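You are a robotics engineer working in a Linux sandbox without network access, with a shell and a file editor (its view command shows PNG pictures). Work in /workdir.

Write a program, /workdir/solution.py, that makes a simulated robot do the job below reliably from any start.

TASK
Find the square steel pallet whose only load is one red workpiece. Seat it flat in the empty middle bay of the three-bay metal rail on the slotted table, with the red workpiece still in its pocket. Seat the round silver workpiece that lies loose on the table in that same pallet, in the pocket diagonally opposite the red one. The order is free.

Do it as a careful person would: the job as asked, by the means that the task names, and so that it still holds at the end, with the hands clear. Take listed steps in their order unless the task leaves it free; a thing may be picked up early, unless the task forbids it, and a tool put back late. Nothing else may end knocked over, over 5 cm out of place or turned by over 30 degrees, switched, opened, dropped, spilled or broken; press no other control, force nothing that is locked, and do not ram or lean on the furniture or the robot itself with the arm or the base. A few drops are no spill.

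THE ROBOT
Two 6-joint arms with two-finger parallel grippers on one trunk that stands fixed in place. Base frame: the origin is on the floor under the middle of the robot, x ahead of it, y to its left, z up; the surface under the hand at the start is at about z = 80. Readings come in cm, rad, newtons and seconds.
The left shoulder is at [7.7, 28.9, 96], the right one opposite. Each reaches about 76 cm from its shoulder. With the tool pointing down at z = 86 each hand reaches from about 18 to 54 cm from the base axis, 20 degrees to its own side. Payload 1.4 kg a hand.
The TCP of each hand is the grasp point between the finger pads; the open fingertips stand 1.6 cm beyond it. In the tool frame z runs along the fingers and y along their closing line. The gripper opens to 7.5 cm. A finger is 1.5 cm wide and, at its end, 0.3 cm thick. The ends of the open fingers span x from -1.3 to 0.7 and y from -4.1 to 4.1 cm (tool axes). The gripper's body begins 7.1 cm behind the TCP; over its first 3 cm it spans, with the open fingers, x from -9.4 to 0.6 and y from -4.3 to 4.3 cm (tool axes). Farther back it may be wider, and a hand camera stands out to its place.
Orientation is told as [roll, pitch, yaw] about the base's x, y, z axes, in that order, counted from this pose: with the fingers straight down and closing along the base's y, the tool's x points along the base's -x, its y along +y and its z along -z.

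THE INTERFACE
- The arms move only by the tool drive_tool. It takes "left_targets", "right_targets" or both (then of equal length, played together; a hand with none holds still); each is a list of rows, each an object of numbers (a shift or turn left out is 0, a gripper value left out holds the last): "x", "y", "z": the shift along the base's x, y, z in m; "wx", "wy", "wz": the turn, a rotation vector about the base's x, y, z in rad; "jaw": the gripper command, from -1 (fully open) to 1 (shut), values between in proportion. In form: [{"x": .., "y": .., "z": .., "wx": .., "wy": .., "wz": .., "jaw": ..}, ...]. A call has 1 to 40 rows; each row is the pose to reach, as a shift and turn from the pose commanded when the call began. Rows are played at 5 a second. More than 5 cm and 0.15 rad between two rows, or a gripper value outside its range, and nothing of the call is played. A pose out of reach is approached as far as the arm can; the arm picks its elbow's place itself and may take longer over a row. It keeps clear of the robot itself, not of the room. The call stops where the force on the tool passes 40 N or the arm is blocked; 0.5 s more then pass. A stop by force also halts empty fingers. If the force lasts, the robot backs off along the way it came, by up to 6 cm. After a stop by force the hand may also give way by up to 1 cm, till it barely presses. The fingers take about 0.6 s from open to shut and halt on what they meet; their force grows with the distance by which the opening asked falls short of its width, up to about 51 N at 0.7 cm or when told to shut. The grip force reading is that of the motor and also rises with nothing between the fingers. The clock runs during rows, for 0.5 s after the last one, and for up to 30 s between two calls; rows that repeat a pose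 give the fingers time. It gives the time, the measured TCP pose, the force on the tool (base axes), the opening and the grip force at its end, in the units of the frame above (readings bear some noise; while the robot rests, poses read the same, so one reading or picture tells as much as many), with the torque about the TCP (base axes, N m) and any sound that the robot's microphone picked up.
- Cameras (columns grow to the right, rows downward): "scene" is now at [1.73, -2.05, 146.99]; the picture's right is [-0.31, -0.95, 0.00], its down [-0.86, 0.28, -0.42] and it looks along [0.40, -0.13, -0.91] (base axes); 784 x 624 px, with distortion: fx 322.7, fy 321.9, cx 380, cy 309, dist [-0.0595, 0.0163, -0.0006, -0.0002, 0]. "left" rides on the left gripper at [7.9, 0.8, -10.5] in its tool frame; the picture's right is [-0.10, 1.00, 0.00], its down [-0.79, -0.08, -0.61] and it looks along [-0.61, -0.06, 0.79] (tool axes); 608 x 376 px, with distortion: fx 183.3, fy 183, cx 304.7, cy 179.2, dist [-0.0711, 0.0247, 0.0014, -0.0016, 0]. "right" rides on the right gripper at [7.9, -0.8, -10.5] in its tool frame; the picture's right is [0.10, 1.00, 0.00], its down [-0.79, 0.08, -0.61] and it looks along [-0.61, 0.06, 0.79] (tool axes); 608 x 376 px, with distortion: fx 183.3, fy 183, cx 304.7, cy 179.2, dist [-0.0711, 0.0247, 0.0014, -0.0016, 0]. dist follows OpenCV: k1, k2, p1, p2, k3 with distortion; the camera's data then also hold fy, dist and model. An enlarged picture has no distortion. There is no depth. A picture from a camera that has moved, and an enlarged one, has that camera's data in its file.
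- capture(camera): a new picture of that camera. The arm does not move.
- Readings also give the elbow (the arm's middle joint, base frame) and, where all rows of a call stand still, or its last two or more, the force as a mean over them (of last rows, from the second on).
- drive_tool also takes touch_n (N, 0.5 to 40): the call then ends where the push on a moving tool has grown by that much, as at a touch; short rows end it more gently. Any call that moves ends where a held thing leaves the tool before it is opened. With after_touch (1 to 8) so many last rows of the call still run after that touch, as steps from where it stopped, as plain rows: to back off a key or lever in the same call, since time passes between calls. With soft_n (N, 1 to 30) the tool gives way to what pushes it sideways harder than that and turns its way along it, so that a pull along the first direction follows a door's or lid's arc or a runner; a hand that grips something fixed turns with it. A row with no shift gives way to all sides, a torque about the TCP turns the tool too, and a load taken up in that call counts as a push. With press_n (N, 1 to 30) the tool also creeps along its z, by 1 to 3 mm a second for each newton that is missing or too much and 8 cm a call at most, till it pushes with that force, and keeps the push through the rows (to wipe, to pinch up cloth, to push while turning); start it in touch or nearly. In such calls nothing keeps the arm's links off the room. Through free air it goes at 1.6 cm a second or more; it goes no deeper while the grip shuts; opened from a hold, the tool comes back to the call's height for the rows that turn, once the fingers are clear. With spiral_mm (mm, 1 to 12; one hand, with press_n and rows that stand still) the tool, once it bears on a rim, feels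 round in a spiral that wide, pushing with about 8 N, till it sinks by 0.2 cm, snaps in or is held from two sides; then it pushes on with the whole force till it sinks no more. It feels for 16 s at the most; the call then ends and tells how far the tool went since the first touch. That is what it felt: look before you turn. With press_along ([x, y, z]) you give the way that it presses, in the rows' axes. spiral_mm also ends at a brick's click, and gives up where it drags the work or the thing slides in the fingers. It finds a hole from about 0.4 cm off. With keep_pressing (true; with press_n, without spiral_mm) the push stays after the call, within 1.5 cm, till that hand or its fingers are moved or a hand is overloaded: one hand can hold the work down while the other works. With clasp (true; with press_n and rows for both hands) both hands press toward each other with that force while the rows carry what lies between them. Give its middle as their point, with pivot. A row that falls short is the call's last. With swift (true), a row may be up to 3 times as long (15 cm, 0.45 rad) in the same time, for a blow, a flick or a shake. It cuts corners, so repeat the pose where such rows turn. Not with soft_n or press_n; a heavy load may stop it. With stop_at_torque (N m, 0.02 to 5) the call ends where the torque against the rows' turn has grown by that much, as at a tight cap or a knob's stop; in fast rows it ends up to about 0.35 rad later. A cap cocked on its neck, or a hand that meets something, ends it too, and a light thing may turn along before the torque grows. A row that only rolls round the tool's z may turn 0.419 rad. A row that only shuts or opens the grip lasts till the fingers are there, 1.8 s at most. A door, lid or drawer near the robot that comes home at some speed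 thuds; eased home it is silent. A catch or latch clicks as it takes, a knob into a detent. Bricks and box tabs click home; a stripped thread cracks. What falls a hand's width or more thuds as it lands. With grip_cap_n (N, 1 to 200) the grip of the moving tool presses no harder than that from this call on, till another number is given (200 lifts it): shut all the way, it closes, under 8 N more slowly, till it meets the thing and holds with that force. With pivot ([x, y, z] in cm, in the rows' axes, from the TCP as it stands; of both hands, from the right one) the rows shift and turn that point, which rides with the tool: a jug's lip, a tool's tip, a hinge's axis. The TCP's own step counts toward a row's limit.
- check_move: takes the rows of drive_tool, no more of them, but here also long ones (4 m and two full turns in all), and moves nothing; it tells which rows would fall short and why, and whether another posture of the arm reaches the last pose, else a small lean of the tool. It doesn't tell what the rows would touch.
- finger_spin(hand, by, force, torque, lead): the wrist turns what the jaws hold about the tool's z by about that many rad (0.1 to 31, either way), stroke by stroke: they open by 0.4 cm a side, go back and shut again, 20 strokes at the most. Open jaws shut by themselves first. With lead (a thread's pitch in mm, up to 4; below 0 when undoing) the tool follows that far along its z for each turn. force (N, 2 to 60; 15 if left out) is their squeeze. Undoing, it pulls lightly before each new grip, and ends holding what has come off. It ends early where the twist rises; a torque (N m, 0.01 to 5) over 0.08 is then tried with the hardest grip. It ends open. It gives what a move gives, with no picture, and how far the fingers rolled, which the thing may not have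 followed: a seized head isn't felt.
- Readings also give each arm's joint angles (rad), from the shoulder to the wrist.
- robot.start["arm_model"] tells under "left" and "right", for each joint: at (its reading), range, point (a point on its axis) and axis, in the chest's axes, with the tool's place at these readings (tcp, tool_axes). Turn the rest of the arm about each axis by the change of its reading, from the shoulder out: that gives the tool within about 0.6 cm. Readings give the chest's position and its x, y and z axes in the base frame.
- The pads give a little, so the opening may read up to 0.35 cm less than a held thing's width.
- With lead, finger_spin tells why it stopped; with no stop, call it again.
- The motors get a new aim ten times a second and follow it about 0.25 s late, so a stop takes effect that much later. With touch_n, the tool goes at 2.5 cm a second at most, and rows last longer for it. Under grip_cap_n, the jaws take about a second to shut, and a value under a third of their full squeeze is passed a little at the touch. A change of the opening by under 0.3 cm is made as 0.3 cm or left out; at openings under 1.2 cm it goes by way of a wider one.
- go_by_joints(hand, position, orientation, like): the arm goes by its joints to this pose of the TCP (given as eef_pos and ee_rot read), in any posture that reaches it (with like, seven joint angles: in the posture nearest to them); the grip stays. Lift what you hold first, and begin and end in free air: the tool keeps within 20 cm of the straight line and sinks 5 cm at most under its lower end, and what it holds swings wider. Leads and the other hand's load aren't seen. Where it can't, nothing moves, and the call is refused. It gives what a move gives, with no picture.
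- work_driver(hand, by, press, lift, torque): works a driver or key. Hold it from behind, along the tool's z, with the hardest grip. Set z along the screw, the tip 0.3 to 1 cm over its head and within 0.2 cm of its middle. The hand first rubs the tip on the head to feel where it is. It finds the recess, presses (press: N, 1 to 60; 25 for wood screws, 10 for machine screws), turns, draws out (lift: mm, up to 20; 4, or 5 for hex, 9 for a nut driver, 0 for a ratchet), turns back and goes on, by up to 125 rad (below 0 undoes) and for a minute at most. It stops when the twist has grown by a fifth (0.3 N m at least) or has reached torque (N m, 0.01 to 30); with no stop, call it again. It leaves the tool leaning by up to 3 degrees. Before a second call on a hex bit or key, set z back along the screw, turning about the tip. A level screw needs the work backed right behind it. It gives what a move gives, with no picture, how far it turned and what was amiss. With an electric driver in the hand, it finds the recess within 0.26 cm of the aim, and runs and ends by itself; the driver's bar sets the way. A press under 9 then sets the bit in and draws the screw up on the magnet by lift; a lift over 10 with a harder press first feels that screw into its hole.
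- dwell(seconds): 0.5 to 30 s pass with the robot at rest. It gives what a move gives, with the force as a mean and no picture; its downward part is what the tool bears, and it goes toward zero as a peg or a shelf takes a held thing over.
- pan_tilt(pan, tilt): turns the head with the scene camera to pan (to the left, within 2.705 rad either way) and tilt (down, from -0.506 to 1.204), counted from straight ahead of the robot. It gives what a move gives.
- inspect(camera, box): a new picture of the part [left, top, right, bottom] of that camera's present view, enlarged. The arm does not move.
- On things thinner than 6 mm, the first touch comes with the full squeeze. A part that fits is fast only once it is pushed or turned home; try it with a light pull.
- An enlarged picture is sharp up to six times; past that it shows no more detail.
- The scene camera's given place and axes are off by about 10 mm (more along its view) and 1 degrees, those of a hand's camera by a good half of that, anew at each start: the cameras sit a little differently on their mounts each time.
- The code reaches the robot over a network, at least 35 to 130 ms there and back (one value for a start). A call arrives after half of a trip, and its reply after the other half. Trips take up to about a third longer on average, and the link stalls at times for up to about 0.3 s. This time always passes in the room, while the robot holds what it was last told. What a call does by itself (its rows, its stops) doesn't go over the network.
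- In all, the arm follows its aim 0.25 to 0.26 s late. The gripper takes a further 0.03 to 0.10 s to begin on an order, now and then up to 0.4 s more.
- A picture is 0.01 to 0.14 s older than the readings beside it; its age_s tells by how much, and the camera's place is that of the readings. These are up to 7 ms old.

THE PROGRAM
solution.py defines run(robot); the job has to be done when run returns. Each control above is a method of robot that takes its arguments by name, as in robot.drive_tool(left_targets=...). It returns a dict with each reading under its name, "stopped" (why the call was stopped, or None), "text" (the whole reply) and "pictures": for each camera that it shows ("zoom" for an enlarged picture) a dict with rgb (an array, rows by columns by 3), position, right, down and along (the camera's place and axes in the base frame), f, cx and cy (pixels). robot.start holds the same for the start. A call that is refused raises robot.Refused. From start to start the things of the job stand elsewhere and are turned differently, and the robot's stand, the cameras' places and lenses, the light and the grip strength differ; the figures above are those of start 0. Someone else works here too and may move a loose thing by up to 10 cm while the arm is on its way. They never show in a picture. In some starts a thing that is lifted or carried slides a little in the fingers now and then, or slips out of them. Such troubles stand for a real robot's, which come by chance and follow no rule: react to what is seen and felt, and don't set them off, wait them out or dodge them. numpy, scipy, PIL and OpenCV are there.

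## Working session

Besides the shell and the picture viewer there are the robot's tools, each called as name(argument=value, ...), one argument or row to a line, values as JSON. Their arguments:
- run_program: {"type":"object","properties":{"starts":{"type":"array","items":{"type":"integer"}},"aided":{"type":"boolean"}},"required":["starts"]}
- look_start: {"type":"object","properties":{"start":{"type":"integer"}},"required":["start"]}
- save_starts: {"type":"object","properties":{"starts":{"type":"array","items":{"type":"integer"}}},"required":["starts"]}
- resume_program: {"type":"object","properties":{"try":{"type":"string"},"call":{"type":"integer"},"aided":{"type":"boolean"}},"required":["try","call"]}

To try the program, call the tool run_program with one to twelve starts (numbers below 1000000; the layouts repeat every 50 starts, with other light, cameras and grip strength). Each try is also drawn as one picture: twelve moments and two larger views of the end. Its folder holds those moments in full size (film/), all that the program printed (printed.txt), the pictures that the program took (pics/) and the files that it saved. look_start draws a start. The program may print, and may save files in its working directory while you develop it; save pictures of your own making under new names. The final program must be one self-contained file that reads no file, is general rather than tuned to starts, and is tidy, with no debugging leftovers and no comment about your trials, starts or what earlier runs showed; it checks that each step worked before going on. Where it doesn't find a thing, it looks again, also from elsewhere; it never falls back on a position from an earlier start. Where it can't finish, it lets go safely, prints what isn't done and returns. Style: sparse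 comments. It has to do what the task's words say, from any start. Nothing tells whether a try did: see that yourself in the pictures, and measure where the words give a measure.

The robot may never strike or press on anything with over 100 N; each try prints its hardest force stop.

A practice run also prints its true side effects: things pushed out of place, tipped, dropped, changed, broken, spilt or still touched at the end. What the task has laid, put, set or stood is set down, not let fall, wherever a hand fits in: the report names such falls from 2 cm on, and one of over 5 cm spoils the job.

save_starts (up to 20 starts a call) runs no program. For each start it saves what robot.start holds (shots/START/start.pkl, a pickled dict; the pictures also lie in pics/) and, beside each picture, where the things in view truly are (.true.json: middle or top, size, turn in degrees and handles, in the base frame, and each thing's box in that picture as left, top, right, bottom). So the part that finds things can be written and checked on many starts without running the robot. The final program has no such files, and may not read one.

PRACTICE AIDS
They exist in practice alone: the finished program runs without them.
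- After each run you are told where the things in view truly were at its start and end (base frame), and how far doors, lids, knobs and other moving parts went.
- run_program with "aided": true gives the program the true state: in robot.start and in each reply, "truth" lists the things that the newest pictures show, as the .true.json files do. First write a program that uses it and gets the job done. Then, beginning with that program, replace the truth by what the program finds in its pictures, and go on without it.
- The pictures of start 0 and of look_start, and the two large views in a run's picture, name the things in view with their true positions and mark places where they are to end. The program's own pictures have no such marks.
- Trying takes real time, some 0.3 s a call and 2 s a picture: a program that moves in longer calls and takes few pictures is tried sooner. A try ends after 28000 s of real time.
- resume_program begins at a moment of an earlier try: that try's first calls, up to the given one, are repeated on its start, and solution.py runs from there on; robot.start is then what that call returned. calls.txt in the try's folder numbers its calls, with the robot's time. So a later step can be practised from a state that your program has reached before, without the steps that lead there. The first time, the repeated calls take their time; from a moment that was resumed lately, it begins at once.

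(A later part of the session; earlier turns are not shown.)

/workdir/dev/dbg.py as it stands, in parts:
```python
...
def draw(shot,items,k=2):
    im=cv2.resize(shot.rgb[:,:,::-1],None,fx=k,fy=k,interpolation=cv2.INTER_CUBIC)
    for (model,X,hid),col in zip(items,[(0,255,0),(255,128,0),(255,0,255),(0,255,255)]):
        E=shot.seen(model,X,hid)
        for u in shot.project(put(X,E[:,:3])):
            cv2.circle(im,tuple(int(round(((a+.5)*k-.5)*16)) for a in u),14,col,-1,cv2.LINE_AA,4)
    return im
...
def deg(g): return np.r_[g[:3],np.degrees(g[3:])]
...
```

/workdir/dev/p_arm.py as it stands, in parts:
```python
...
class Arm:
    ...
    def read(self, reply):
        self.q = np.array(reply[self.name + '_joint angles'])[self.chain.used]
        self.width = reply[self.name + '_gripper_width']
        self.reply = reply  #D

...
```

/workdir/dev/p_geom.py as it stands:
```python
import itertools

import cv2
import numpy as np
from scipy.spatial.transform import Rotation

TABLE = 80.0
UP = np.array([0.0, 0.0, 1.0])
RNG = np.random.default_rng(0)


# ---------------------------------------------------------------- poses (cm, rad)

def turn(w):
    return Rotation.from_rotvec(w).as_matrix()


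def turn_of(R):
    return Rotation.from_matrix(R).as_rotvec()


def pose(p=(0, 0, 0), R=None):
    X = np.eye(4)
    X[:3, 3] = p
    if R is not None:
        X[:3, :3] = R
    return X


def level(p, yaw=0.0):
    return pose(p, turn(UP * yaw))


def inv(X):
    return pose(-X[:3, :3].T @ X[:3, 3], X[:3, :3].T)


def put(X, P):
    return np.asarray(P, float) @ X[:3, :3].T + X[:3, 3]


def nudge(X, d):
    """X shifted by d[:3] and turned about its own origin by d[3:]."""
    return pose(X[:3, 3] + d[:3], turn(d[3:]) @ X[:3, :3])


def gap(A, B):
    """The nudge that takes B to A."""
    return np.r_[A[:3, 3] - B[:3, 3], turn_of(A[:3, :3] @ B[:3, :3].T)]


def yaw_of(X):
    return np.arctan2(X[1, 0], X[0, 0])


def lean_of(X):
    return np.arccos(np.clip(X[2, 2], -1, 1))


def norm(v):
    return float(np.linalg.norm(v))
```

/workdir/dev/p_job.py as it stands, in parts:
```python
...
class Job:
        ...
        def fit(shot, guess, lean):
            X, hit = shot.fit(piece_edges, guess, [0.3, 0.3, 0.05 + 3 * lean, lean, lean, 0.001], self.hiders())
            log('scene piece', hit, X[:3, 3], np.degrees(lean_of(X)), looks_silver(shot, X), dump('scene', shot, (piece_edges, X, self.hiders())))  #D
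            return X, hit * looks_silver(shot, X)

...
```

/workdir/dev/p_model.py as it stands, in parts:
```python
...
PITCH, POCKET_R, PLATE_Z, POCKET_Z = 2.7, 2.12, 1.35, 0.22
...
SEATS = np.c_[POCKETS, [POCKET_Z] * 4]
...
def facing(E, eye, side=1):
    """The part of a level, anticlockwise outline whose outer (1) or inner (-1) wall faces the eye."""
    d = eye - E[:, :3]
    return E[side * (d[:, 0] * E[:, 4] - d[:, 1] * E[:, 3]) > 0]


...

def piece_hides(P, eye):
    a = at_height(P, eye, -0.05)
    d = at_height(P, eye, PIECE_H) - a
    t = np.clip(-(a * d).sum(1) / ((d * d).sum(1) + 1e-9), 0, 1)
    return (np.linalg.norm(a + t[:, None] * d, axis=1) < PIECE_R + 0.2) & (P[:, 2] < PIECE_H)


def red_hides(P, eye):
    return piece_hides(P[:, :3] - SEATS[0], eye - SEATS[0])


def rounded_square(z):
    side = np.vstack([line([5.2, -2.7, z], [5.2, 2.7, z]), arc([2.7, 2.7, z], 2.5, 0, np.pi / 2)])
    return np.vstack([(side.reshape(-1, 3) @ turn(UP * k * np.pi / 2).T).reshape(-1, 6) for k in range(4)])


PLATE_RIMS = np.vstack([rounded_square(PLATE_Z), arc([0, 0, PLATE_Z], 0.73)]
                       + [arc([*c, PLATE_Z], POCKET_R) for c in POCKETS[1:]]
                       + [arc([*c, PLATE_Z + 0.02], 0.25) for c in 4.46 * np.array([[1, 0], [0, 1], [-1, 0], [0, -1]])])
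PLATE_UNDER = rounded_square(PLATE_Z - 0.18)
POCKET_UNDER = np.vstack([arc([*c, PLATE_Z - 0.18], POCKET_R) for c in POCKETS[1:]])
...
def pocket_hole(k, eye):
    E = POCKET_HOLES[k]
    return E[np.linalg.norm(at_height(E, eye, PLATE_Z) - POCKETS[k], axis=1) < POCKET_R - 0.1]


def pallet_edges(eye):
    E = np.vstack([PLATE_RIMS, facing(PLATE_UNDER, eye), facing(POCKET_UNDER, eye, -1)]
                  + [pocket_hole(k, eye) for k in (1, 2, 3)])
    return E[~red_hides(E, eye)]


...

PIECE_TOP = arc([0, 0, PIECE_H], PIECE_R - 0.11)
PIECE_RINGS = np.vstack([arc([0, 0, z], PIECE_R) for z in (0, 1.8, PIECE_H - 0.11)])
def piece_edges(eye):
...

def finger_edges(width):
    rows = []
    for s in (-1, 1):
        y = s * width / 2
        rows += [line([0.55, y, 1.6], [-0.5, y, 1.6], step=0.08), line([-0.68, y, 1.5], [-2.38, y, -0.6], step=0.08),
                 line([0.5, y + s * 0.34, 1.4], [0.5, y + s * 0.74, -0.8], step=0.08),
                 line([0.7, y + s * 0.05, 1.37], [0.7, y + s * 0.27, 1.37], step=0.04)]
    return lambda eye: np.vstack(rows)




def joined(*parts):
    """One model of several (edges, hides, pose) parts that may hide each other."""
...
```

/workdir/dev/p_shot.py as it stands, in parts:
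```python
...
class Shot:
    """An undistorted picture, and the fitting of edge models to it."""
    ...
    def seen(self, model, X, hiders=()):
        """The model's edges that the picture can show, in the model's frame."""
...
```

```bash
cd /workdir/dev && cat p_shot.py p_find.py sheet.py dbg.py
```

```text
# ---------------------------------------------------------------- pictures

def camera_of(picture):
    return pose(picture['position'], turn(turn_of(np.c_[picture['right'], picture['down'], picture['along']])))


class Shot:
    """An undistorted picture, and the fitting of edge models to it."""
    BINS = 12

    def __init__(self, picture, cam=None):
        self.rgb, self.cam = picture['rgb'], cam
        self.cam = camera_of(picture) if cam is None else cam  #D
        self.f, self.centre = picture['f'], np.array([picture['cx'], picture['cy']])
        self.size = np.array(self.rgb.shape[1::-1])
        self.blind = np.zeros(self.rgb.shape[:2], np.uint8)
        tone = 60 * np.log(cv2.GaussianBlur(self.rgb.astype(np.float32), (0, 0), 0.9) + 40)
        gx, gy = (cv2.Sobel(tone, cv2.CV_32F, *d) / 8 for d in ((1, 0), (0, 1)))
        self.tensor = np.dstack([(gx * gx).mean(2), (gx * gy).mean(2), (gy * gy).mean(2)])
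        self.grain = max(0.8, 2.5 * np.sqrt(np.percentile(self.tensor[..., 0] + self.tensor[..., 2], 35)))
        self._distances = None

    def project(self, P):
        C = put(inv(self.cam), P)
        return self.centre + self.f * C[..., :2] / np.maximum(C[..., 2:], 0.1)

    def on_plane(self, uv, z):
        ray = self.cam[:3, :3] @ np.r_[(np.asarray(uv) - self.centre) / self.f, 1]
        return self.cam[:3, 3] + ray * (z - self.cam[2, 3]) / min(ray[2], -1e-3)

    def colour(self, P):
        """The median colour at these points."""
        uv = np.clip(np.rint(self.project(P)), 0, self.size - 1).astype(int)
        return np.median(self.rgb[uv[:, 1], uv[:, 0]], axis=0)

    def seen(self, model, X, hiders=()):
        """The model's edges that the picture can show, in the model's frame."""
        eye = self.cam[:3, 3]
        E = model(put(inv(X), eye))
        P = put(X, E[:, :3])
        uv = self.project(P)
        keep = (uv > 3).all(1) & (uv < self.size - 4).all(1) & ((P - eye) @ self.cam[:3, 2] > 2)
        keep[keep] = self.blind[uv[keep, 1].astype(int), uv[keep, 0].astype(int)] == 0
        for hides, H in hiders:
            keep &= ~hides(put(inv(H), P), put(inv(H), eye))
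        return E[keep]

    def distances(self):
        """For each edge direction, every pixel's distance from the nearest such edge."""
        if self._distances is None:
            a, b, c = np.moveaxis(self.tensor, 2, 0)
            angle, size = 0.5 * np.arctan2(2 * b, a - c), np.sqrt(a + c) * 40 / self.grain
            dx, dy = ((size * f(angle)).clip(-3e4, 3e4).astype(np.int16) for f in (np.cos, np.sin))
            edge = cv2.Canny(dx, dy, 40, 70, L2gradient=True) > 0
            maps = []
            for k in range(self.BINS):
                off = np.abs((angle - k * np.pi / self.BINS + np.pi / 2) % np.pi - np.pi / 2)
                maps.append(cv2.distanceTransform((~(edge & (off < 0.24))).astype(np.uint8), cv2.DIST_L2, 3))
            self._distances = np.minimum(np.array(maps), 200)
        return self._distances

    def match(self, E, poses, slack):
        """For each pose, the share of the edges E that lie within about slack pixels of a like edge."""
        D, scores = self.distances(), []
        for k in range(0, len(poses), 2000):
            X = (inv(self.cam) @ poses[k:k + 2000]).astype(np.float32)
            C = X[:, :3, :3] @ E[:, :3].T.astype(np.float32) + X[:, :3, 3:]
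            T = X[:, :3, :3] @ E[:, 3:].T.astype(np.float32)
            z = np.maximum(C[:, 2], 0.1)
            x, y = C[:, 0] / z, C[:, 1] / z
            normal = np.arctan2(T[:, 1] - y * T[:, 2], T[:, 0] - x * T[:, 2]) + np.pi / 2
            u, v = (np.rint(c + self.f * w).astype(int) for c, w in zip(self.centre, (x, y)))
            inside = (u >= 0) & (u < self.size[0]) & (v >= 0) & (v < self.size[1])
            d = D[np.rint(normal * self.BINS / np.pi).astype(int) % self.BINS, v * inside, u * inside]
            scores.append((inside / (1 + (d / slack) ** 2)).mean(1))
        return np.concatenate(scores)

    def probe(self, E, X, width):
        """Looks across each edge. Gives offset, weight and hit, and how a nudge of X moves the edge."""
        P = put(X, E[:, :3])
        uv = self.project(P)
        along = self.project(P + 0.01 * E[:, 3:] @ X[:3, :3].T) - uv
        length = np.linalg.norm(along, axis=1) + 1e-12
        n = np.c_[-along[:, 1], along[:, 0]] / length[:, None]
        t = np.arange(-np.ceil(2.5 * width + 1), np.ceil(2.5 * width + 1) + 1)
        grid = (uv[:, None] + t[:, None] * n[:, None]).astype(np.float32)
        a, b, c = np.moveaxis(cv2.remap(self.tensor, grid[..., 0], grid[..., 1], cv2.INTER_LINEAR), 2, 0)
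        across = np.maximum(a * n[:, :1] ** 2 + 2 * b * n[:, :1] * n[:, 1:] + c * n[:, 1:] ** 2, 0)
        size = np.sqrt(across)
        lo, mid, hi = size[:, :-2], size[:, 1:-1], size[:, 2:]
        peak = (mid > lo) & (mid >= hi)
        offset = t[1:-1] + np.where(peak, 0.5 * (hi - lo) / np.maximum(2 * mid - lo - hi, 1e-6), 0)
        clear = (across / (across + self.grain ** 2) * (across / (a + c + 0.1)) ** 5)[:, 1:-1]
        w = peak * clear * np.exp(-0.5 * (offset / width) ** 2)
        total, weight = w.sum(1), np.minimum(1, 100 * length / 3)
        C = put(inv(self.cam), P)
        push = (self.f / C[:, 2:] * np.c_[n, -(n * C[:, :2]).sum(1) / C[:, 2]]) @ self.cam[:3, :3].T
        return ((w * offset).sum(1) / (total + 1e-9), weight * total / (total + 0.3),
                (weight * w.max(1)).sum() / weight.sum(), np.c_[push, np.cross(P - X[:3, 3], push)])

    def refine(self, model, X, prior, spread, hiders=(), widths=(4, 3, 2, 2, 1.5, 1.5, 1, 1, 1, 1, 1, 1)):
        """The nearby pose that fits best, and the share of its edges that are found."""
        hit = 0.0
        for width in widths:
            E = self.seen(model, X, hiders)
            if len(E) < 20:
                return X, 0.0
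            offset, w, hit, J = self.probe(E, X, width)
            w = w / (2 * width ** 2)
            X = nudge(X, 1.3 * np.linalg.solve(J.T @ (J * w[:, None]) + np.diag(spread ** -2.0),
                                               J.T @ (w * offset) + gap(prior, X) / spread ** 2))
        return X, hit

    def fit(self, model, prior, spread, hiders=(), guesses=None, tries=1500):
        """Searches round the prior pose (or among the guesses), then refines the best finds."""
        spread = np.asarray(spread, float)
        E = self.seen(model, prior, hiders)
        if len(E) < 20:
            return prior, 0.0
        E = E[np.linspace(0, len(E) - 1, 160).astype(int)]
        poses = scatter(prior[None], spread, tries) if guesses is None else guesses
        scale = self.f / norm(prior[:3, 3] - self.cam[:3, 3])
        stages = ((0.5, 150, 0.4), (0.3, 50, 0.25), (0.18, 20, 0.12), (0.1, 6, 0))
        for slack, keep, shrink in stages if len(poses) > 5000 else ((0.2, 20, 0.2), (0.1, 4, 0)):
            best = poses[np.argsort(-self.match(E, poses, max(1.5, slack * scale)))[:keep]]
            poses = scatter(best, np.minimum(spread, [1, 1, 1, 0.07, 0.07, 0.07]) * shrink, 60)
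        return max((self.refine(model, X, prior, spread, hiders) for X in [*best, prior]), key=lambda r: r[1])


def scatter(poses, spread, count):
    """Each pose, followed by random nudges of it."""
    d = RNG.normal(size=(len(poses), count, 6)) * spread
    d[:, 0] = 0
    d, X = d.reshape(-1, 6), np.repeat(poses, count, 0)
    X[:, :3, :3] = turn(d[:, 3:]) @ X[:, :3, :3]
    X[:, :3, 3] += d[:, :3]
    return X


# ---------------------------------------------------------------- finding things

def is_red(rgb):
    r, g, b = np.moveaxis(np.asarray(rgb, float), -1, 0)
    return (r > 60) & (r > 1.55 * g) & (r > 1.5 * b) & (g - b < 0.3 * (r - b))


def peaks(scores, places, apart, count):
    """Indices of the best scores whose places lie apart."""
    scores, found = scores.astype(float), []
    while len(found) < count and scores.max() > -np.inf:
        found.append(int(scores.argmax()))
        scores[np.linalg.norm(places - places[found[-1]], axis=1) < apart] = -np.inf
    return found


def rail_in(shot, centre):
    """The rail, sought along the table's slots within 25 cm of this place."""
    a, b = np.meshgrid(*[np.arange(-25, 25, 0.2)] * 2, indexing='ij')
    P = np.dstack([centre[0] + a, centre[1] + b, TABLE + 0 * a])
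    uv = shot.project(P).astype(np.float32)
    top = cv2.remap(cv2.blur(shot.rgb.astype(np.float32).mean(2), (3, 3)), uv[..., 0], uv[..., 1], cv2.INTER_LINEAR)
    slope = cv2.Scharr(top, -1, 0, 1) + 1j * cv2.Scharr(top, -1, 1, 0)
    doubled = slope ** 2 / (np.abs(slope) + 1e-6)
    rough = np.angle(doubled.sum())
    yaw = np.angle(doubled[np.cos(np.angle(doubled) - rough) > 0.95].sum()) / 2
    guesses = np.repeat(level(centre, yaw)[None], a[::2, ::2].size, 0)
    guesses[:, :3, 3] = P[::2, ::2].reshape(-1, 3)
    E = shot.seen(rail_edges, level(centre, yaw))
    E = E[np.abs(E[:, 4]) < 0.2][::2]
    if len(E) < 20:
        return guesses[0], 0.0
    scores = shot.match(E, guesses, 0.3 * shot.f / norm(centre - shot.cam[:3, 3]))
    fits = [shot.fit(rail_edges, guesses[k], [0.5, 0.5, 0.6, 0.015, 0.015, 0.02], tries=6000)
            for k in peaks(scores, guesses[:, :2, 3], 2.0, 4)]
    return max(fits, key=lambda r: r[1])


def red_spots(shot):
    """Places of red patches that are about as large as a workpiece."""
    mask = cv2.morphologyEx(is_red(cv2.blur(shot.rgb, (3, 3))).astype(np.uint8), cv2.MORPH_OPEN, np.ones((5, 5)))
    _, _, stats, centres = cv2.connectedComponentsWithStats(mask)
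    spots = []
    for area, uv in zip(stats[1:, 4], centres[1:]):
        P = shot.on_plane(uv, TABLE + 2.4)
        if 4 < area * (norm(P - shot.cam[:3, 3]) / shot.f) ** 2 < 32:
            spots.append(P)
    return spots


def pallet_at(shot, red, hiders):
    """The pallet, in any turn, round a red workpiece at this place."""
    starts = [level(red - turn(UP * a) @ [PITCH, PITCH, 2.1], a) for a in np.radians(np.arange(0, 360, 3))]
    E = PLATE_RIMS[::2]
    poses = scatter(np.array(starts), np.array([0.35, 0.35, 0.2, 0.02, 0.02, 0.02]), 100)
    scores = shot.match(E, poses, 0.2 * shot.f / norm(red - shot.cam[:3, 3]))
    fits = [shot.fit(pallet_edges, poses[k], [0.3, 0.3, 0.3, 0.05, 0.05, 0.04], hiders)
            for k in peaks(scores, poses[:, :2, 3], 1.0, 3)]
    return max(fits, key=lambda r: r[1])


def pocket_is_empty(shot, pallet, k):
    E = shot.seen(lambda eye: pocket_hole(k, eye), pallet)
    return len(E) > 5 and shot.probe(E, pallet, 2)[2] > 0.3


def piece_guesses(shot, centres, count):
    """The best places for an upright workpiece's foot, within 2 cm of any of these centres."""
    offsets = np.stack(np.meshgrid(*[np.arange(-2, 2, 0.25)] * 2), -1).reshape(-1, 2)
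    scores, poses = [], []
    for X in map(level, centres):
        E = shot.seen(piece_edges, X)
        if len(E) > 60:
            poses.append(np.repeat(X[None], len(offsets), 0))
            poses[-1][:, :2, 3] += offsets
            scores.append(shot.match(E[::2], poses[-1], 0.15 * shot.f / norm(X[:3, 3] - shot.cam[:3, 3])))
    if not poses:
        return []
    poses = np.vstack(poses)
    return [poses[k] for k in peaks(np.concatenate(scores), poses[:, :2, 3], 1.5, count)]


def looks_silver(shot, X):
    top = shot.colour(put(X, arc([0, 0, PIECE_H], 1.2)[:, :3]))
    return top.min() > 45 and top.min() > 0.42 * top.max() and not is_red(top)


import sys,glob,cv2,numpy as np
d=sys.argv[1]; sel=[int(a) for a in sys.argv[2:]]
fs=sorted(glob.glob(f'/workdir/runs/{d}/v*.jpg'),key=lambda f:int(f.split('/')[-1][1:].split('_')[0]))
if sel: fs=[f for f in fs if int(f.split('/')[-1][1:].split('_')[0]) in sel]
n=len(fs); c=1 if n==1 else 2 if n<=4 else 3 if n<=9 else 4
W=min(912,1900//c); H=int(W*.62)
ims=[]
for f in fs:
    im=cv2.imread(f); k=min(W/im.shape[1],H/im.shape[0]); im=cv2.resize(im,None,fx=k,fy=k,interpolation=cv2.INTER_AREA)
    o=np.zeros((H,W,3),np.uint8); o[:im.shape[0],:im.shape[1]]=im[:H,:W]
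    cv2.putText(o,f.split('/')[-1],(5,20),0,.6,(0,0,255),2); ims.append(o)
while len(ims)%c: ims.append(ims[0]*0)
cv2.imwrite('/workdir/pics/m1.png',np.vstack([np.hstack(ims[i:i+c]) for i in range(0,len(ims),c)]))
import pickle,glob,time
exec(open('/workdir/dev/p_geom.py').read()+open('/workdir/dev/p_model.py').read()+open('/workdir/dev/p_shot.py').read()+open('/workdir/dev/p_find.py').read())
np.set_printoptions(precision=2,suppress=True,linewidth=170)
def draw(shot,items,k=2):
    im=cv2.resize(shot.rgb[:,:,::-1],None,fx=k,fy=k,interpolation=cv2.INTER_CUBIC)
    for (model,X,hid),col in zip(items,[(0,255,0),(255,128,0),(255,0,255),(0,255,255)]):
        E=shot.seen(model,X,hid)
        for u in shot.project(put(X,E[:,:3])):
            cv2.circle(im,tuple(int(round(((a+.5)*k-.5)*16)) for a in u),14,col,-1,cv2.LINE_AA,4)
    return im
def truth(T):
    p=T['steel pallet three']; red=np.array(T['red workpiece']['centre'])
    y=np.radians(p['yaw']); c=np.array(p['centre'])
    best=max(range(4),key=lambda k:(turn(UP*(y+k*np.pi/2))@[1,1,0])@(red-c))
    return level([*T['middle rail bay']['top'][:2],80]),level([c[0],c[1],80.3],y+best*np.pi/2),level([*T['silver workpiece']['centre'][:2],80])
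STARTS=[0, 1, 3, 4, 9, 16, 20, 25, 29, 30, 38, 21]
def data(s): return pickle.load(open(f'/workdir/runs/006_start{s}/data.pkl','rb'))
R0=np.diag([-1.,1,-1])
def tcp(r,h): return pose(r[h+'_eef_pos'],Rotation.from_euler('xyz',r[h+'_ee_rot']).as_matrix()@R0)
def deg(g): return np.r_[g[:3],np.degrees(g[3:])]
def both(rel):
    def m(eye):
        A=rail_edges(eye); e2=put(inv(rel),eye); A=A[~pallet_hides(put(inv(rel),A[:,:3]),e2)]
        B=pallet_edges(e2); B=np.c_[put(rel,B[:,:3]),B[:,3:]@rel[:3,:3].T]
        return np.vstack([A,B[~rail_hides(B,eye)]])
    return m
```

```bash
cd /workdir && ls runs | tail -5 && grep -v "anchor" runs/014_start20/log.txt | cut -c1-230 | head -90
```

```text
012_start0
012_start20
012_start9
013_start9
014_start20
left fingers 0.73 [-0.13 0.11 -0.53 -0.05 0.25 -0.35]
right fingers 0.75 [0.44 -0.25 0.21 0.32 0.01 -0.12]
l 2.5 to [27 33 102] err [0 -0.07 0.2 0.35 -0.4 0.29] sag [0.2 0.1 -0.1] q3 1.71 Fz 1.6 w 7.5
r 5.0 to [27 -33 102] err [-0.03 -0.28 0.02 -0.63 -0.36 -0.31] sag [0.2 -0.1 0.2] q3 1.72 Fz 0.0 w 7.5
rail 0.61 [55.92 12.43 81]
scene pallet 0.64 0.64 [0.16 -11.91 0.3 -0.11 0.04 -179.85] [np.True_, np.True_, np.True_] v1
scene piece 0.7 [42.66 7.88 80.02] 0.18 True v2
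plan pallet right -1 44.0 0.8
plan silver left [-31.09 -41.01 18]
l 12.2 to [49.2 15.8 91.7] err [-0.29 0.18 -0.29 0.04 0.58 -0.23] sag [0.2 -0.2 -0.1] q3 1.52 Fz 0.1 w 7.5
  pallet 0.59 [0.21 -11.94 0.05 -0.55 -0.03 -0.43] corner [6.5 -14.54 9.64] tilt 26.74 v3
l 15.2 to [41.6 8.5 89.8] err [-0.01 0.06 -0.23 0.1 0.12 -0.02] sag [0.1 -0.4 0.1] q3 1.59 Fz 1.5 w 6.6
  piece 0.59 [-0.03 -0.09 -0.13 -0.48 -0.04 0] lean 0.47 corner [-1.49 0.13 7.94] seat [-15.37 4.95 -0.65] v4
l 17.0 to [42.4 7.9 85.9] err [0.1 0 0.03 0.04 0.09 -0.03] sag [0 -0.1 -0.1] q3 1.62 Fz 2.6 w 6.6
  piece 0.67 [0 -0.02 0.01 -0.37 -0.06 0] lean 0.83 corner [-0.36 0.08 4.27] seat [-15.37 4.93 -0.64] v5
l 19.0 to [42.4 7.9 82.7] err [0.04 0 -0.08 0.19 0.13 -0.1] sag [-0.2 0.1 -0.2] q3 1.68 Fz 0.7 w 6.6
  piece 0.65 [0.05 -0.04 -0.02 -0.07 -0.18 0] lean 0.97 corner [-0.47 0.04 0.99] seat [-15.32 4.89 -0.66] v6
left grip 0 -> 3.89 58.8 at [42.49 7.88 82.61] F [1.1, -1.5, 2.9]
l 21.7 to [42.5 7.9 84] err [-0.19 0.07 -0.23 0.26 0.11 -0.06] sag [-0.2 -0.2 -0.1] q3 1.67 Fz -2.7 w 3.89
l 23.8 to [31 8.3 84] err [0.07 0.12 0.16 -0.15 0.05 -0.02] sag [0 -0.2 -0.2] q3 2.13 Fz -0.3 w 3.89
l 25.4 to [31 8.3 82.4] err [-0.02 -0.04 0.2 0.07 0.09 -0.13] sag [0 -0.2 -0.2] q3 2.16 Fz 3.4 w 3.89
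l 26.4 to [31 8.2 82.6] err [0 0 0 0 0 0] sag [0 -0.2 -0.2] q3 2.16 Fz 2.6 w 3.89
left grip 6.6 -> 6.58 0.0 at [30.97 8.3 82.63] F [0.2, 0.5, 0.7]
l 30.4 to [29.1 9.9 88.6] err [0.07 -0.07 0.13 -0.27 -0.37 -0.05] sag [0.1 -0.2 -0.1] q3 2.13 Fz 0.2 w 6.58
l 33.2 to [27 33 102] err [-0.13 0.09 -0.2 -0.2 0.53 0.22] sag [0 -0.4 -0.1] q3 1.72 Fz -1.6 w 6.58
r 36.7 to [51.9 -3 90.2] err [-0.29 -0.02 -0.3 -0.29 0.79 0.08] sag [0.1 -0.1 -0.2] q3 1.55 Fz 1.1 w 4.9
  pallet 0.5 [0.26 -11.83 -0.13 0.26 -0.39 0.29] corner [3.49 4.06 8.37] tilt 44.81 v7
plan pallet right -1 48.0 0.65
r 39.8 to [54.1 -0.8 86] err [-0.16 0.02 -0.08 -0.07 0.4 0.19] sag [0.1 -0.1 -0.4] q3 1.45 Fz 0.2 w 4.9
  pallet 0.5 [0.29 -11.81 -0.12 0.36 -0.44 0.3] corner [0.87 0.74 4.14] tilt 47.31 v8
r 41.7 to [54.8 -0.1 83.8] err [-0.26 -0.1 -0.26 -0.19 0.78 0.09] sag [0.1 -0.2 -0.7] q3 1.42 Fz 1.0 w 4.9
r 42.7 to [54.8 -0.1 83.8] err [0.06 0.09 0.04 0.09 -0.25 -0.1] sag [0.1 -0.2 -0.5] q3 1.42 Fz 1.2 w 4.9
r 44.4 to [54.8 -0.1 81.7] err [0.13 0.11 0.23 0.06 -0.44 0.02] sag [0.1 -0.2 -0.5] q3 1.44 Fz 3.2 w 4.9
  pallet 0.49 [0.06 -12.01 -0.03 -0.23 0.03 0.18] corner [-0.5 -0.39 0.27] tilt 49.02 v9
right grip 0 -> 3.25 58.3 at [54.94 0.11 82.24] F [-0.8, -1.4, 3.8]
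r 48.2 to [54.9 0.1 83.8] err [-0.04 -0.12 -0.19 -0.42 -0.04 0.13] sag [0 -0.2 -0.5] q3 1.43 Fz -4.6 w 3.25
  pallet 0.58 [0.19 -11.76 1.06 -0.3 0.07 -0.07] corner [-0.06 -0.09 0.48] tilt 49.0 v10
r 51.9 to [54.8 11.7 83.9] err [-0.09 -0.01 0.33 -0.09 0.11 0.19] sag [0.2 -0.1 -0.9] q3 0.83 Fz -1.6 w 3.25
r 52.9 to [54.8 11.7 83.9] err [-0.17 0.1 0.36 -0.01 0.03 0.3] sag [0.4 -0.1 -1.1] q3 0.83 Fz -0.1 w 3.25
r 53.9 to [54.8 11.7 83.9] err [0.03 -0.2 0.15 -0.22 0.15 -0.07] sag [0.5 -0.1 -1.4] q3 0.83 Fz -0.6 w 3.25
  pallet 0.56 [0.11 -0.13 2.27 -6.4 1.14 0.54] corner [-0.12 -0.16 -0.33] tilt 53.97 v11
r 56.4 to [54.8 11.6 83] err [-0.04 -0.02 -0.25 -0.4 0.42 -0.07] sag [0.3 0.3 -1.9] q3 1.05 Fz -3.3 w 3.25
  pallet 0.6 [-0.17 0 1.14 -2.61 0.15 -0.02] corner [-0.29 -0.09 -0.24] tilt 55.44 v12
r 58.3 to [55 11.5 83] err [0.09 -0.05 -0.12 0.06 0.11 -0.02] sag [0.1 0.4 -1.9] q3 1.09 Fz -2.7 w 3.25
  pallet 0.61 [-0.3 -0.28 1.16 0.36 0.39 0.01] corner [-0.58 -0.39 -0.04] tilt 55.38 v13
r 60.0 to [55.3 11.8 82.5] err [-0.09 -0.13 0.29 -0.04 0.33 -0.19] sag [0.4 0.3 -2.2] q3 1.06 Fz 0.5 w 3.25
r 61.0 to [55.3 11.8 82.5] err [-0.08 -0.12 0.31 -0.04 0.23 -0.07] sag [0.7 0.2 -2.5] q3 1.06 Fz -0.1 w 3.25
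r 62.1 to [55.3 11.8 82.5] err [-0.06 -0.1 0.26 -0.04 0.23 -0.07] sag [1 0.1 -2.7] q3 1.06 Fz 0.1 w 3.25
r 63.1 to [55.3 11.8 82.5] err [-0.06 -0.1 0.26 -0.04 0.23 -0.07] sag [1.2 0 -3] q3 1.06 Fz 0.6 w 3.25
r 64.8 to [55.3 11.8 81.5] err [-0.1 0.12 1.15 0.31 0 0.23] sag [1.2 0 -3] q3 1.06 Fz 4.0 w 3.25
r 65.8 to [55.2 11.9 82.7] err [-0.05 0.01 -0.1 -0.17 0.21 0.21] sag [1.2 0 -3] q3 1.06 Fz 3.3 w 3.25
right grip 4.6 -> 4.54 0.1 at [55.04 11.96 82.64] F [-0.2, 1.2, -0.2]
r 70.3 to [53.3 10.2 88.6] err [0.38 0.18 -0.33 0.58 -1.08 -0.56] sag [0.9 -0.3 -1.8] q3 1.2 Fz -0.8 w 4.54
  pallet 0.48 [0.49 0.49 -0.13 0.38 -0.48 0.15] corner [1.43 1.37 6.75] tilt 56.07 v14
plan silver left [-41.01 -15.65 24]
r 74.7 to [27 -33 102] err [0.46 -0.36 -0.12 -0.07 -0.89 0.11] sag [0.8 -0.2 -1.3] q3 1.66 Fz -2.5 w 4.54
plan silver left [-41.01 -15.65 24]
l 77.6 to [30.2 9 89.8] err [-0.08 -0.18 0 0.06 0.13 -0.01] sag [-0.1 -0.3 -0.2] q3 2.15 Fz 3.0 w 6.58
  piece 0.61 [-0.05 -0.02 -0.04 -0.64 -0.29 0] lean 0.7 corner [-1.25 -0.14 8.09] seat [-27.38 -7.2 -0.47] v15
l 79.3 to [30.9 8.3 86] err [-0.09 -0.18 -0.01 0.1 0.1 -0.03] sag [-0.2 -0.1 -0.3] q3 2.21 Fz 1.6 w 6.58
  piece 0.62 [0.05 -0.03 0.04 -0.41 -0.15 0] lean 1.14 corner [-0.35 -0.21 4.2] seat [-27.32 -7.23 -0.43] v16
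l 81.2 to [30.9 8.3 82.8] err [0.02 0.07 0.05 0.27 -0.05 0.16] sag [-0.2 -0.1 -0.5] q3 2.28 Fz 2.1 w 6.58
  piece 0.62 [0.1 0.11 -0.08 0.11 0.1 0] lean 1.01 corner [-0.39 -0.07 1.18] seat [-27.22 -7.12 -0.51] v17
left grip 0 -> 3.87 59.1 at [30.98 8.31 82.86] F [-1.8, 0.2, 2.2]
l 84.5 to [31 8.3 84.2] err [0.05 0.05 0.03 -0.26 -0.38 0.01] sag [0 -0.3 -0.2] q3 2.26 Fz -3.0 w 3.87
l 88.6 to [58.2 15.4 86.5] err [-0.11 0.17 -0.1 0.05 0.05 0.01] sag [0.2 -0.8 0.1] q3 0.95 Fz -2.2 w 3.87
  pallet 0.57 [0.36 0.42 0.04 -0.55 0.64 -0.04] corner [-2.34 -2.47 4.44] tilt 24.24 v18
  piece 0.47 [0.11 -0.08 0.01 -0.85 -0.38 0] lean 0.83 corner [-0.43 0.05 1.19] seat [0.08 -0.35 3.03] v19
  OFF [0.17 -0.31 3.03 -0.77 -0.32 -0.4]
TRIAL wiggle 0 0
l 90.4 to [58 15.3 85.1] err [-0.11 0.01 -0.13 -0.11 0.12 -0.07] sag [0.3 -1.1 0.3] q3 1.0 Fz 0.5 w 3.87
l 91.5 to [58 15.3 85.1] err [-0.09 0 -0.08 -0.06 0.35 -0.07] sag [0.2 -1 0.1] q3 0.99 Fz -1.3 w 3.87
l 93.1 to [58 15.3 83.2] err [0.13 -0.02 0.19 -0.09 -0.18 -0.02] sag [0.2 -1 0.1] q3 1.03 Fz 0.0 w 3.87
  down [0.14 0.01 -0.01]
  RESULT [0.14 0.01 -0.01]
l 94.8 to [58.1 15.3 85.6] err [0.07 0.09 -0.13 0.07 0.28 0.11] sag [0.2 -1 0.1] q3 0.96 Fz -2.2 w 3.87
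  pallet 0.56 [0.31 0.46 0.03 -0.74 0.95 0.53] corner [-2.52 -2.88 3.37] tilt 24.01 v20
  piece 0.47 [-0.1 0.02 0.09 -0.33 -0.38 0] lean 0.43 corner [-0.33 0.04 1.1] seat [0.18 0.09 2.04] v21
  OFF [0.15 0.14 2.04 -0.35 -0.25 0.25]
TRIAL wiggle 0.35 0
l 96.4 to [58.3 15.3 85] err [0.11 -0.06 0.29 -0.17 -0.27 0.08] sag [0.3 -0.8 0] q3 0.93 Fz -0.7 w 3.87
l 97.4 to [58.3 15.3 85] err [0.09 -0.12 -0.06 0.02 -0.26 -0.15] sag [0.2 -0.8 0.2] q3 0.94 Fz 0.6 w 3.87
l 98.5 to [58.3 15.3 85] err [-0.09 0.19 -0.19 0.15 0.48 -0.01] sag [0.1 -0.7 -0.1] q3 0.93 Fz 0.6 w 3.87
l 100.1 to [58.3 15.3 83.1] err [0.18 0.12 1.21 -0.1 -0.46 -0.01] sag [0.1 -0.7 -0.1] q3 0.96 Fz 5.3 w 3.87
  down [0.51 0.16 1.01]
l 103.3 to [58.3 15.3 83.1] err [0.32 -0.17 1.27 -0.26 -1.25 0.16] sag [0.1 -0.7 -0.1] q3 0.98 Fz 2.5 w 3.87
  wiggled [0.76 -0.07 1.08]
l 106.6 to [58.3 15.3 83.1] err [0.3 -0.24 1.27 -0.48 -1.25 -0.06] sag [0.1 -0.7 -0.1] q3 0.98 Fz 2.8 w 3.87
  wiggled [0.77 -0.15 1.08]
  RESULT [0.77 -0.15 1.08]
```

```bash
cd /workdir && ls runs/014_start20 runs/014_start20/film | head -100 | tr '\n' ' '; python3 dev/sheet.py 014_start20 10 11 13 14
```

```text
runs/014_start20: calls.txt film film.png log.txt pics printed.txt solution.py v01_scene.jpg v01_scene.pkl v02_scene.jpg v02_scene.pkl v03_pal.jpg v03_pal.pkl v04_piece.jpg v04_piece.pkl v05_piece.jpg v05_piece.pkl v06_piece.jpg v06_piece.pkl v07_pal.jpg v07_pal.pkl v08_pal.jpg v08_pal.pkl v09_pal.jpg v09_pal.pkl v10_pal.jpg v10_pal.pkl v11_pal.jpg v11_pal.pkl v12_pal.jpg v12_pal.pkl v13_pal.jpg v13_pal.pkl v14_pal.jpg v14_pal.pkl v15_piece.jpg v15_piece.pkl v16_piece.jpg v16_piece.pkl v17_piece.jpg v17_piece.pkl v18_pal.jpg v18_pal.pkl v19_piece.jpg v19_piece.pkl v20_pal.jpg v20_pal.pkl v21_piece.jpg v21_piece.pkl v22_pal.jpg v22_pal.pkl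 v23_piece.jpg v23_piece.pkl v24_pal.jpg v24_pal.pkl v25_piece.jpg v25_piece.pkl v26_pal.jpg v26_pal.pkl v27_piece.jpg v27_piece.pkl v28_pal.jpg v28_pal.pkl v29_piece.jpg v29_piece.pkl v30_pal.jpg v30_pal.pkl v31_piece.jpg v31_piece.pkl v32_pal.jpg v32_pal.pkl v33_piece.jpg v33_piece.pkl v34_pal.jpg v34_pal.pkl v35_piece.jpg v35_piece.pkl v36_scene.jpg v36_scene.pkl v37_scene.jpg v37_scene.pkl  runs/014_start20/film: 00_0s.png 01_6s.png 02_25s.png 03_40s.png 04_58s.png 05_70s.png 06_89s.png 07_100s.png 08_120s.png 09_135s.png 10_169s.png 11_202s.png 
```

View /workdir/pics/m1.png

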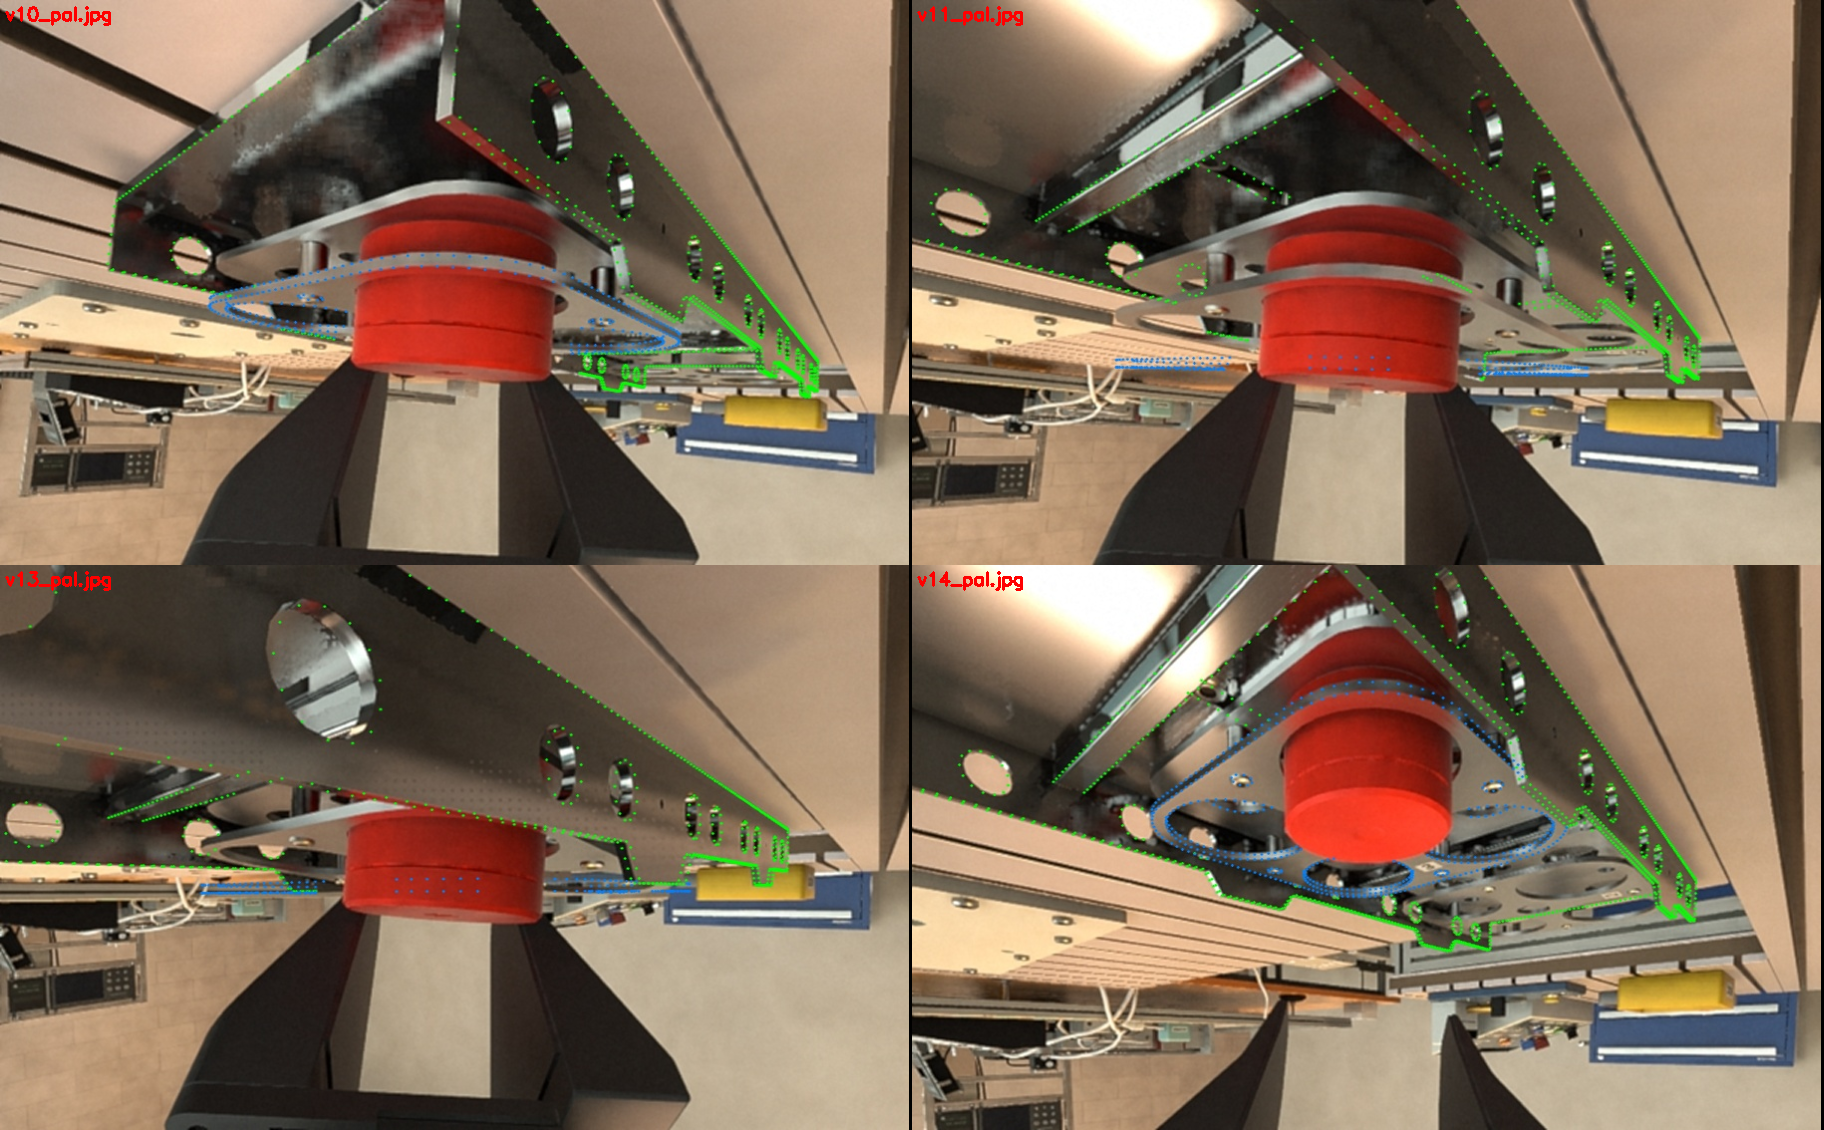

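```bash
cd /workdir/dev && python3 - <<'E'
s=open('p_model.py').read()
old=s[s.index("PIECE_TOP = arc"):s.index("def finger_edges")]
s=s.replace(old,'')
s=s.replace("def piece_hides(P, eye):", old+"def piece_hides(P, eye):")
s=s.replace("PLATE_UNDER = rounded_square(PLATE_Z - 0.18)","PLATE_SIDES = np.vstack([rounded_square(z) for z in (POCKET_Z, PLATE_Z - 0.18)])")
s=s.replace("""    E = np.vstack([PLATE_RIMS, facing(PLATE_UNDER, eye), facing(POCKET_UNDER, eye, -1)]
                  + [pocket_hole(k, eye) for k in (1, 2, 3)])
    return E[~red_hides(E, eye)]
""","""    E = np.vstack([PLATE_RIMS, facing(PLATE_SIDES, eye), facing(POCKET_UNDER, eye, -1)]
                  + [pocket_hole(k, eye) for k in (1, 2, 3)])
    red = piece_edges(eye - SEATS[0]) + np.r_[SEATS[0], 0, 0, 0]
    return np.vstack([E[~red_hides(E, eye)], red[red[:, 2] > PLATE_Z + 0.1]])
""")
s=s.replace("    return lambda eye: np.vstack(rows)\n\n\n\n\n","    return lambda eye: np.vstack(rows)\n\n\n")
open('p_model.py','w').write(s)
E
cat >> dbg.py <<'E'
def load(f):
    d=pickle.load(open(f,'rb')); p=d['pic']; p=dict(p); 
    if p['rgb'].ndim<3: p['rgb']=cv2.imdecode(p['rgb'],1)
    s=Shot(p,d['cam']); 
    if 'blind' in d: s.blind=cv2.imdecode(d['blind'],0) if d['blind'].ndim==1 or d['blind'].shape[-1]==1 else d['blind']
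    return s,d['X']
def grid(ims,out='/workdir/pics/m1.png',c=2,W=912):
    H=int(W*.62); o=[]
    for im in ims:
        k=min(W/im.shape[1],H/im.shape[0]); im=cv2.resize(im,None,fx=k,fy=k,interpolation=cv2.INTER_AREA)
        z=np.zeros((H,W,3),np.uint8); z[:im.shape[0],:im.shape[1]]=im[:H,:W]; o.append(z)
    while len(o)%c: o.append(o[0]*0)
    cv2.imwrite(out,np.vstack([np.hstack(o[i:i+c]) for i in range(0,len(o),c)]))
E
cat > t7.py <<'E'
exec(open('/workdir/dev/dbg.py').read())
fs=sorted(glob.glob('/workdir/runs/*/v*_pal.pkl'))
print(len(fs))
ims=[]
for f in fs:
    s,(R,P)=load(f)
    hid=[(rail_hides,R)]
    X,h=s.fit(pallet_edges,P,[0.4,0.4,0.3,0.04,0.04,0.04],hid,tries=6000)
    print(f.split('runs/')[1],round(h,2),deg(gap(X,P)), len(s.seen(pallet_edges,X,hid)))
    if '014' in f and any(k in f for k in ('v10','v11','v13','v09')): ims.append(draw(s,[(pallet_edges,X,hid)]))
grid(ims)
E
python3 t7.py
```

```text
94Traceback (most recent call last):
  File "/workdir/dev/t7.py", line 6, in <module>
    s,(R,P)=load(f)
      ^^^^^
ValueError: too many values to unpack (expected 2)
```

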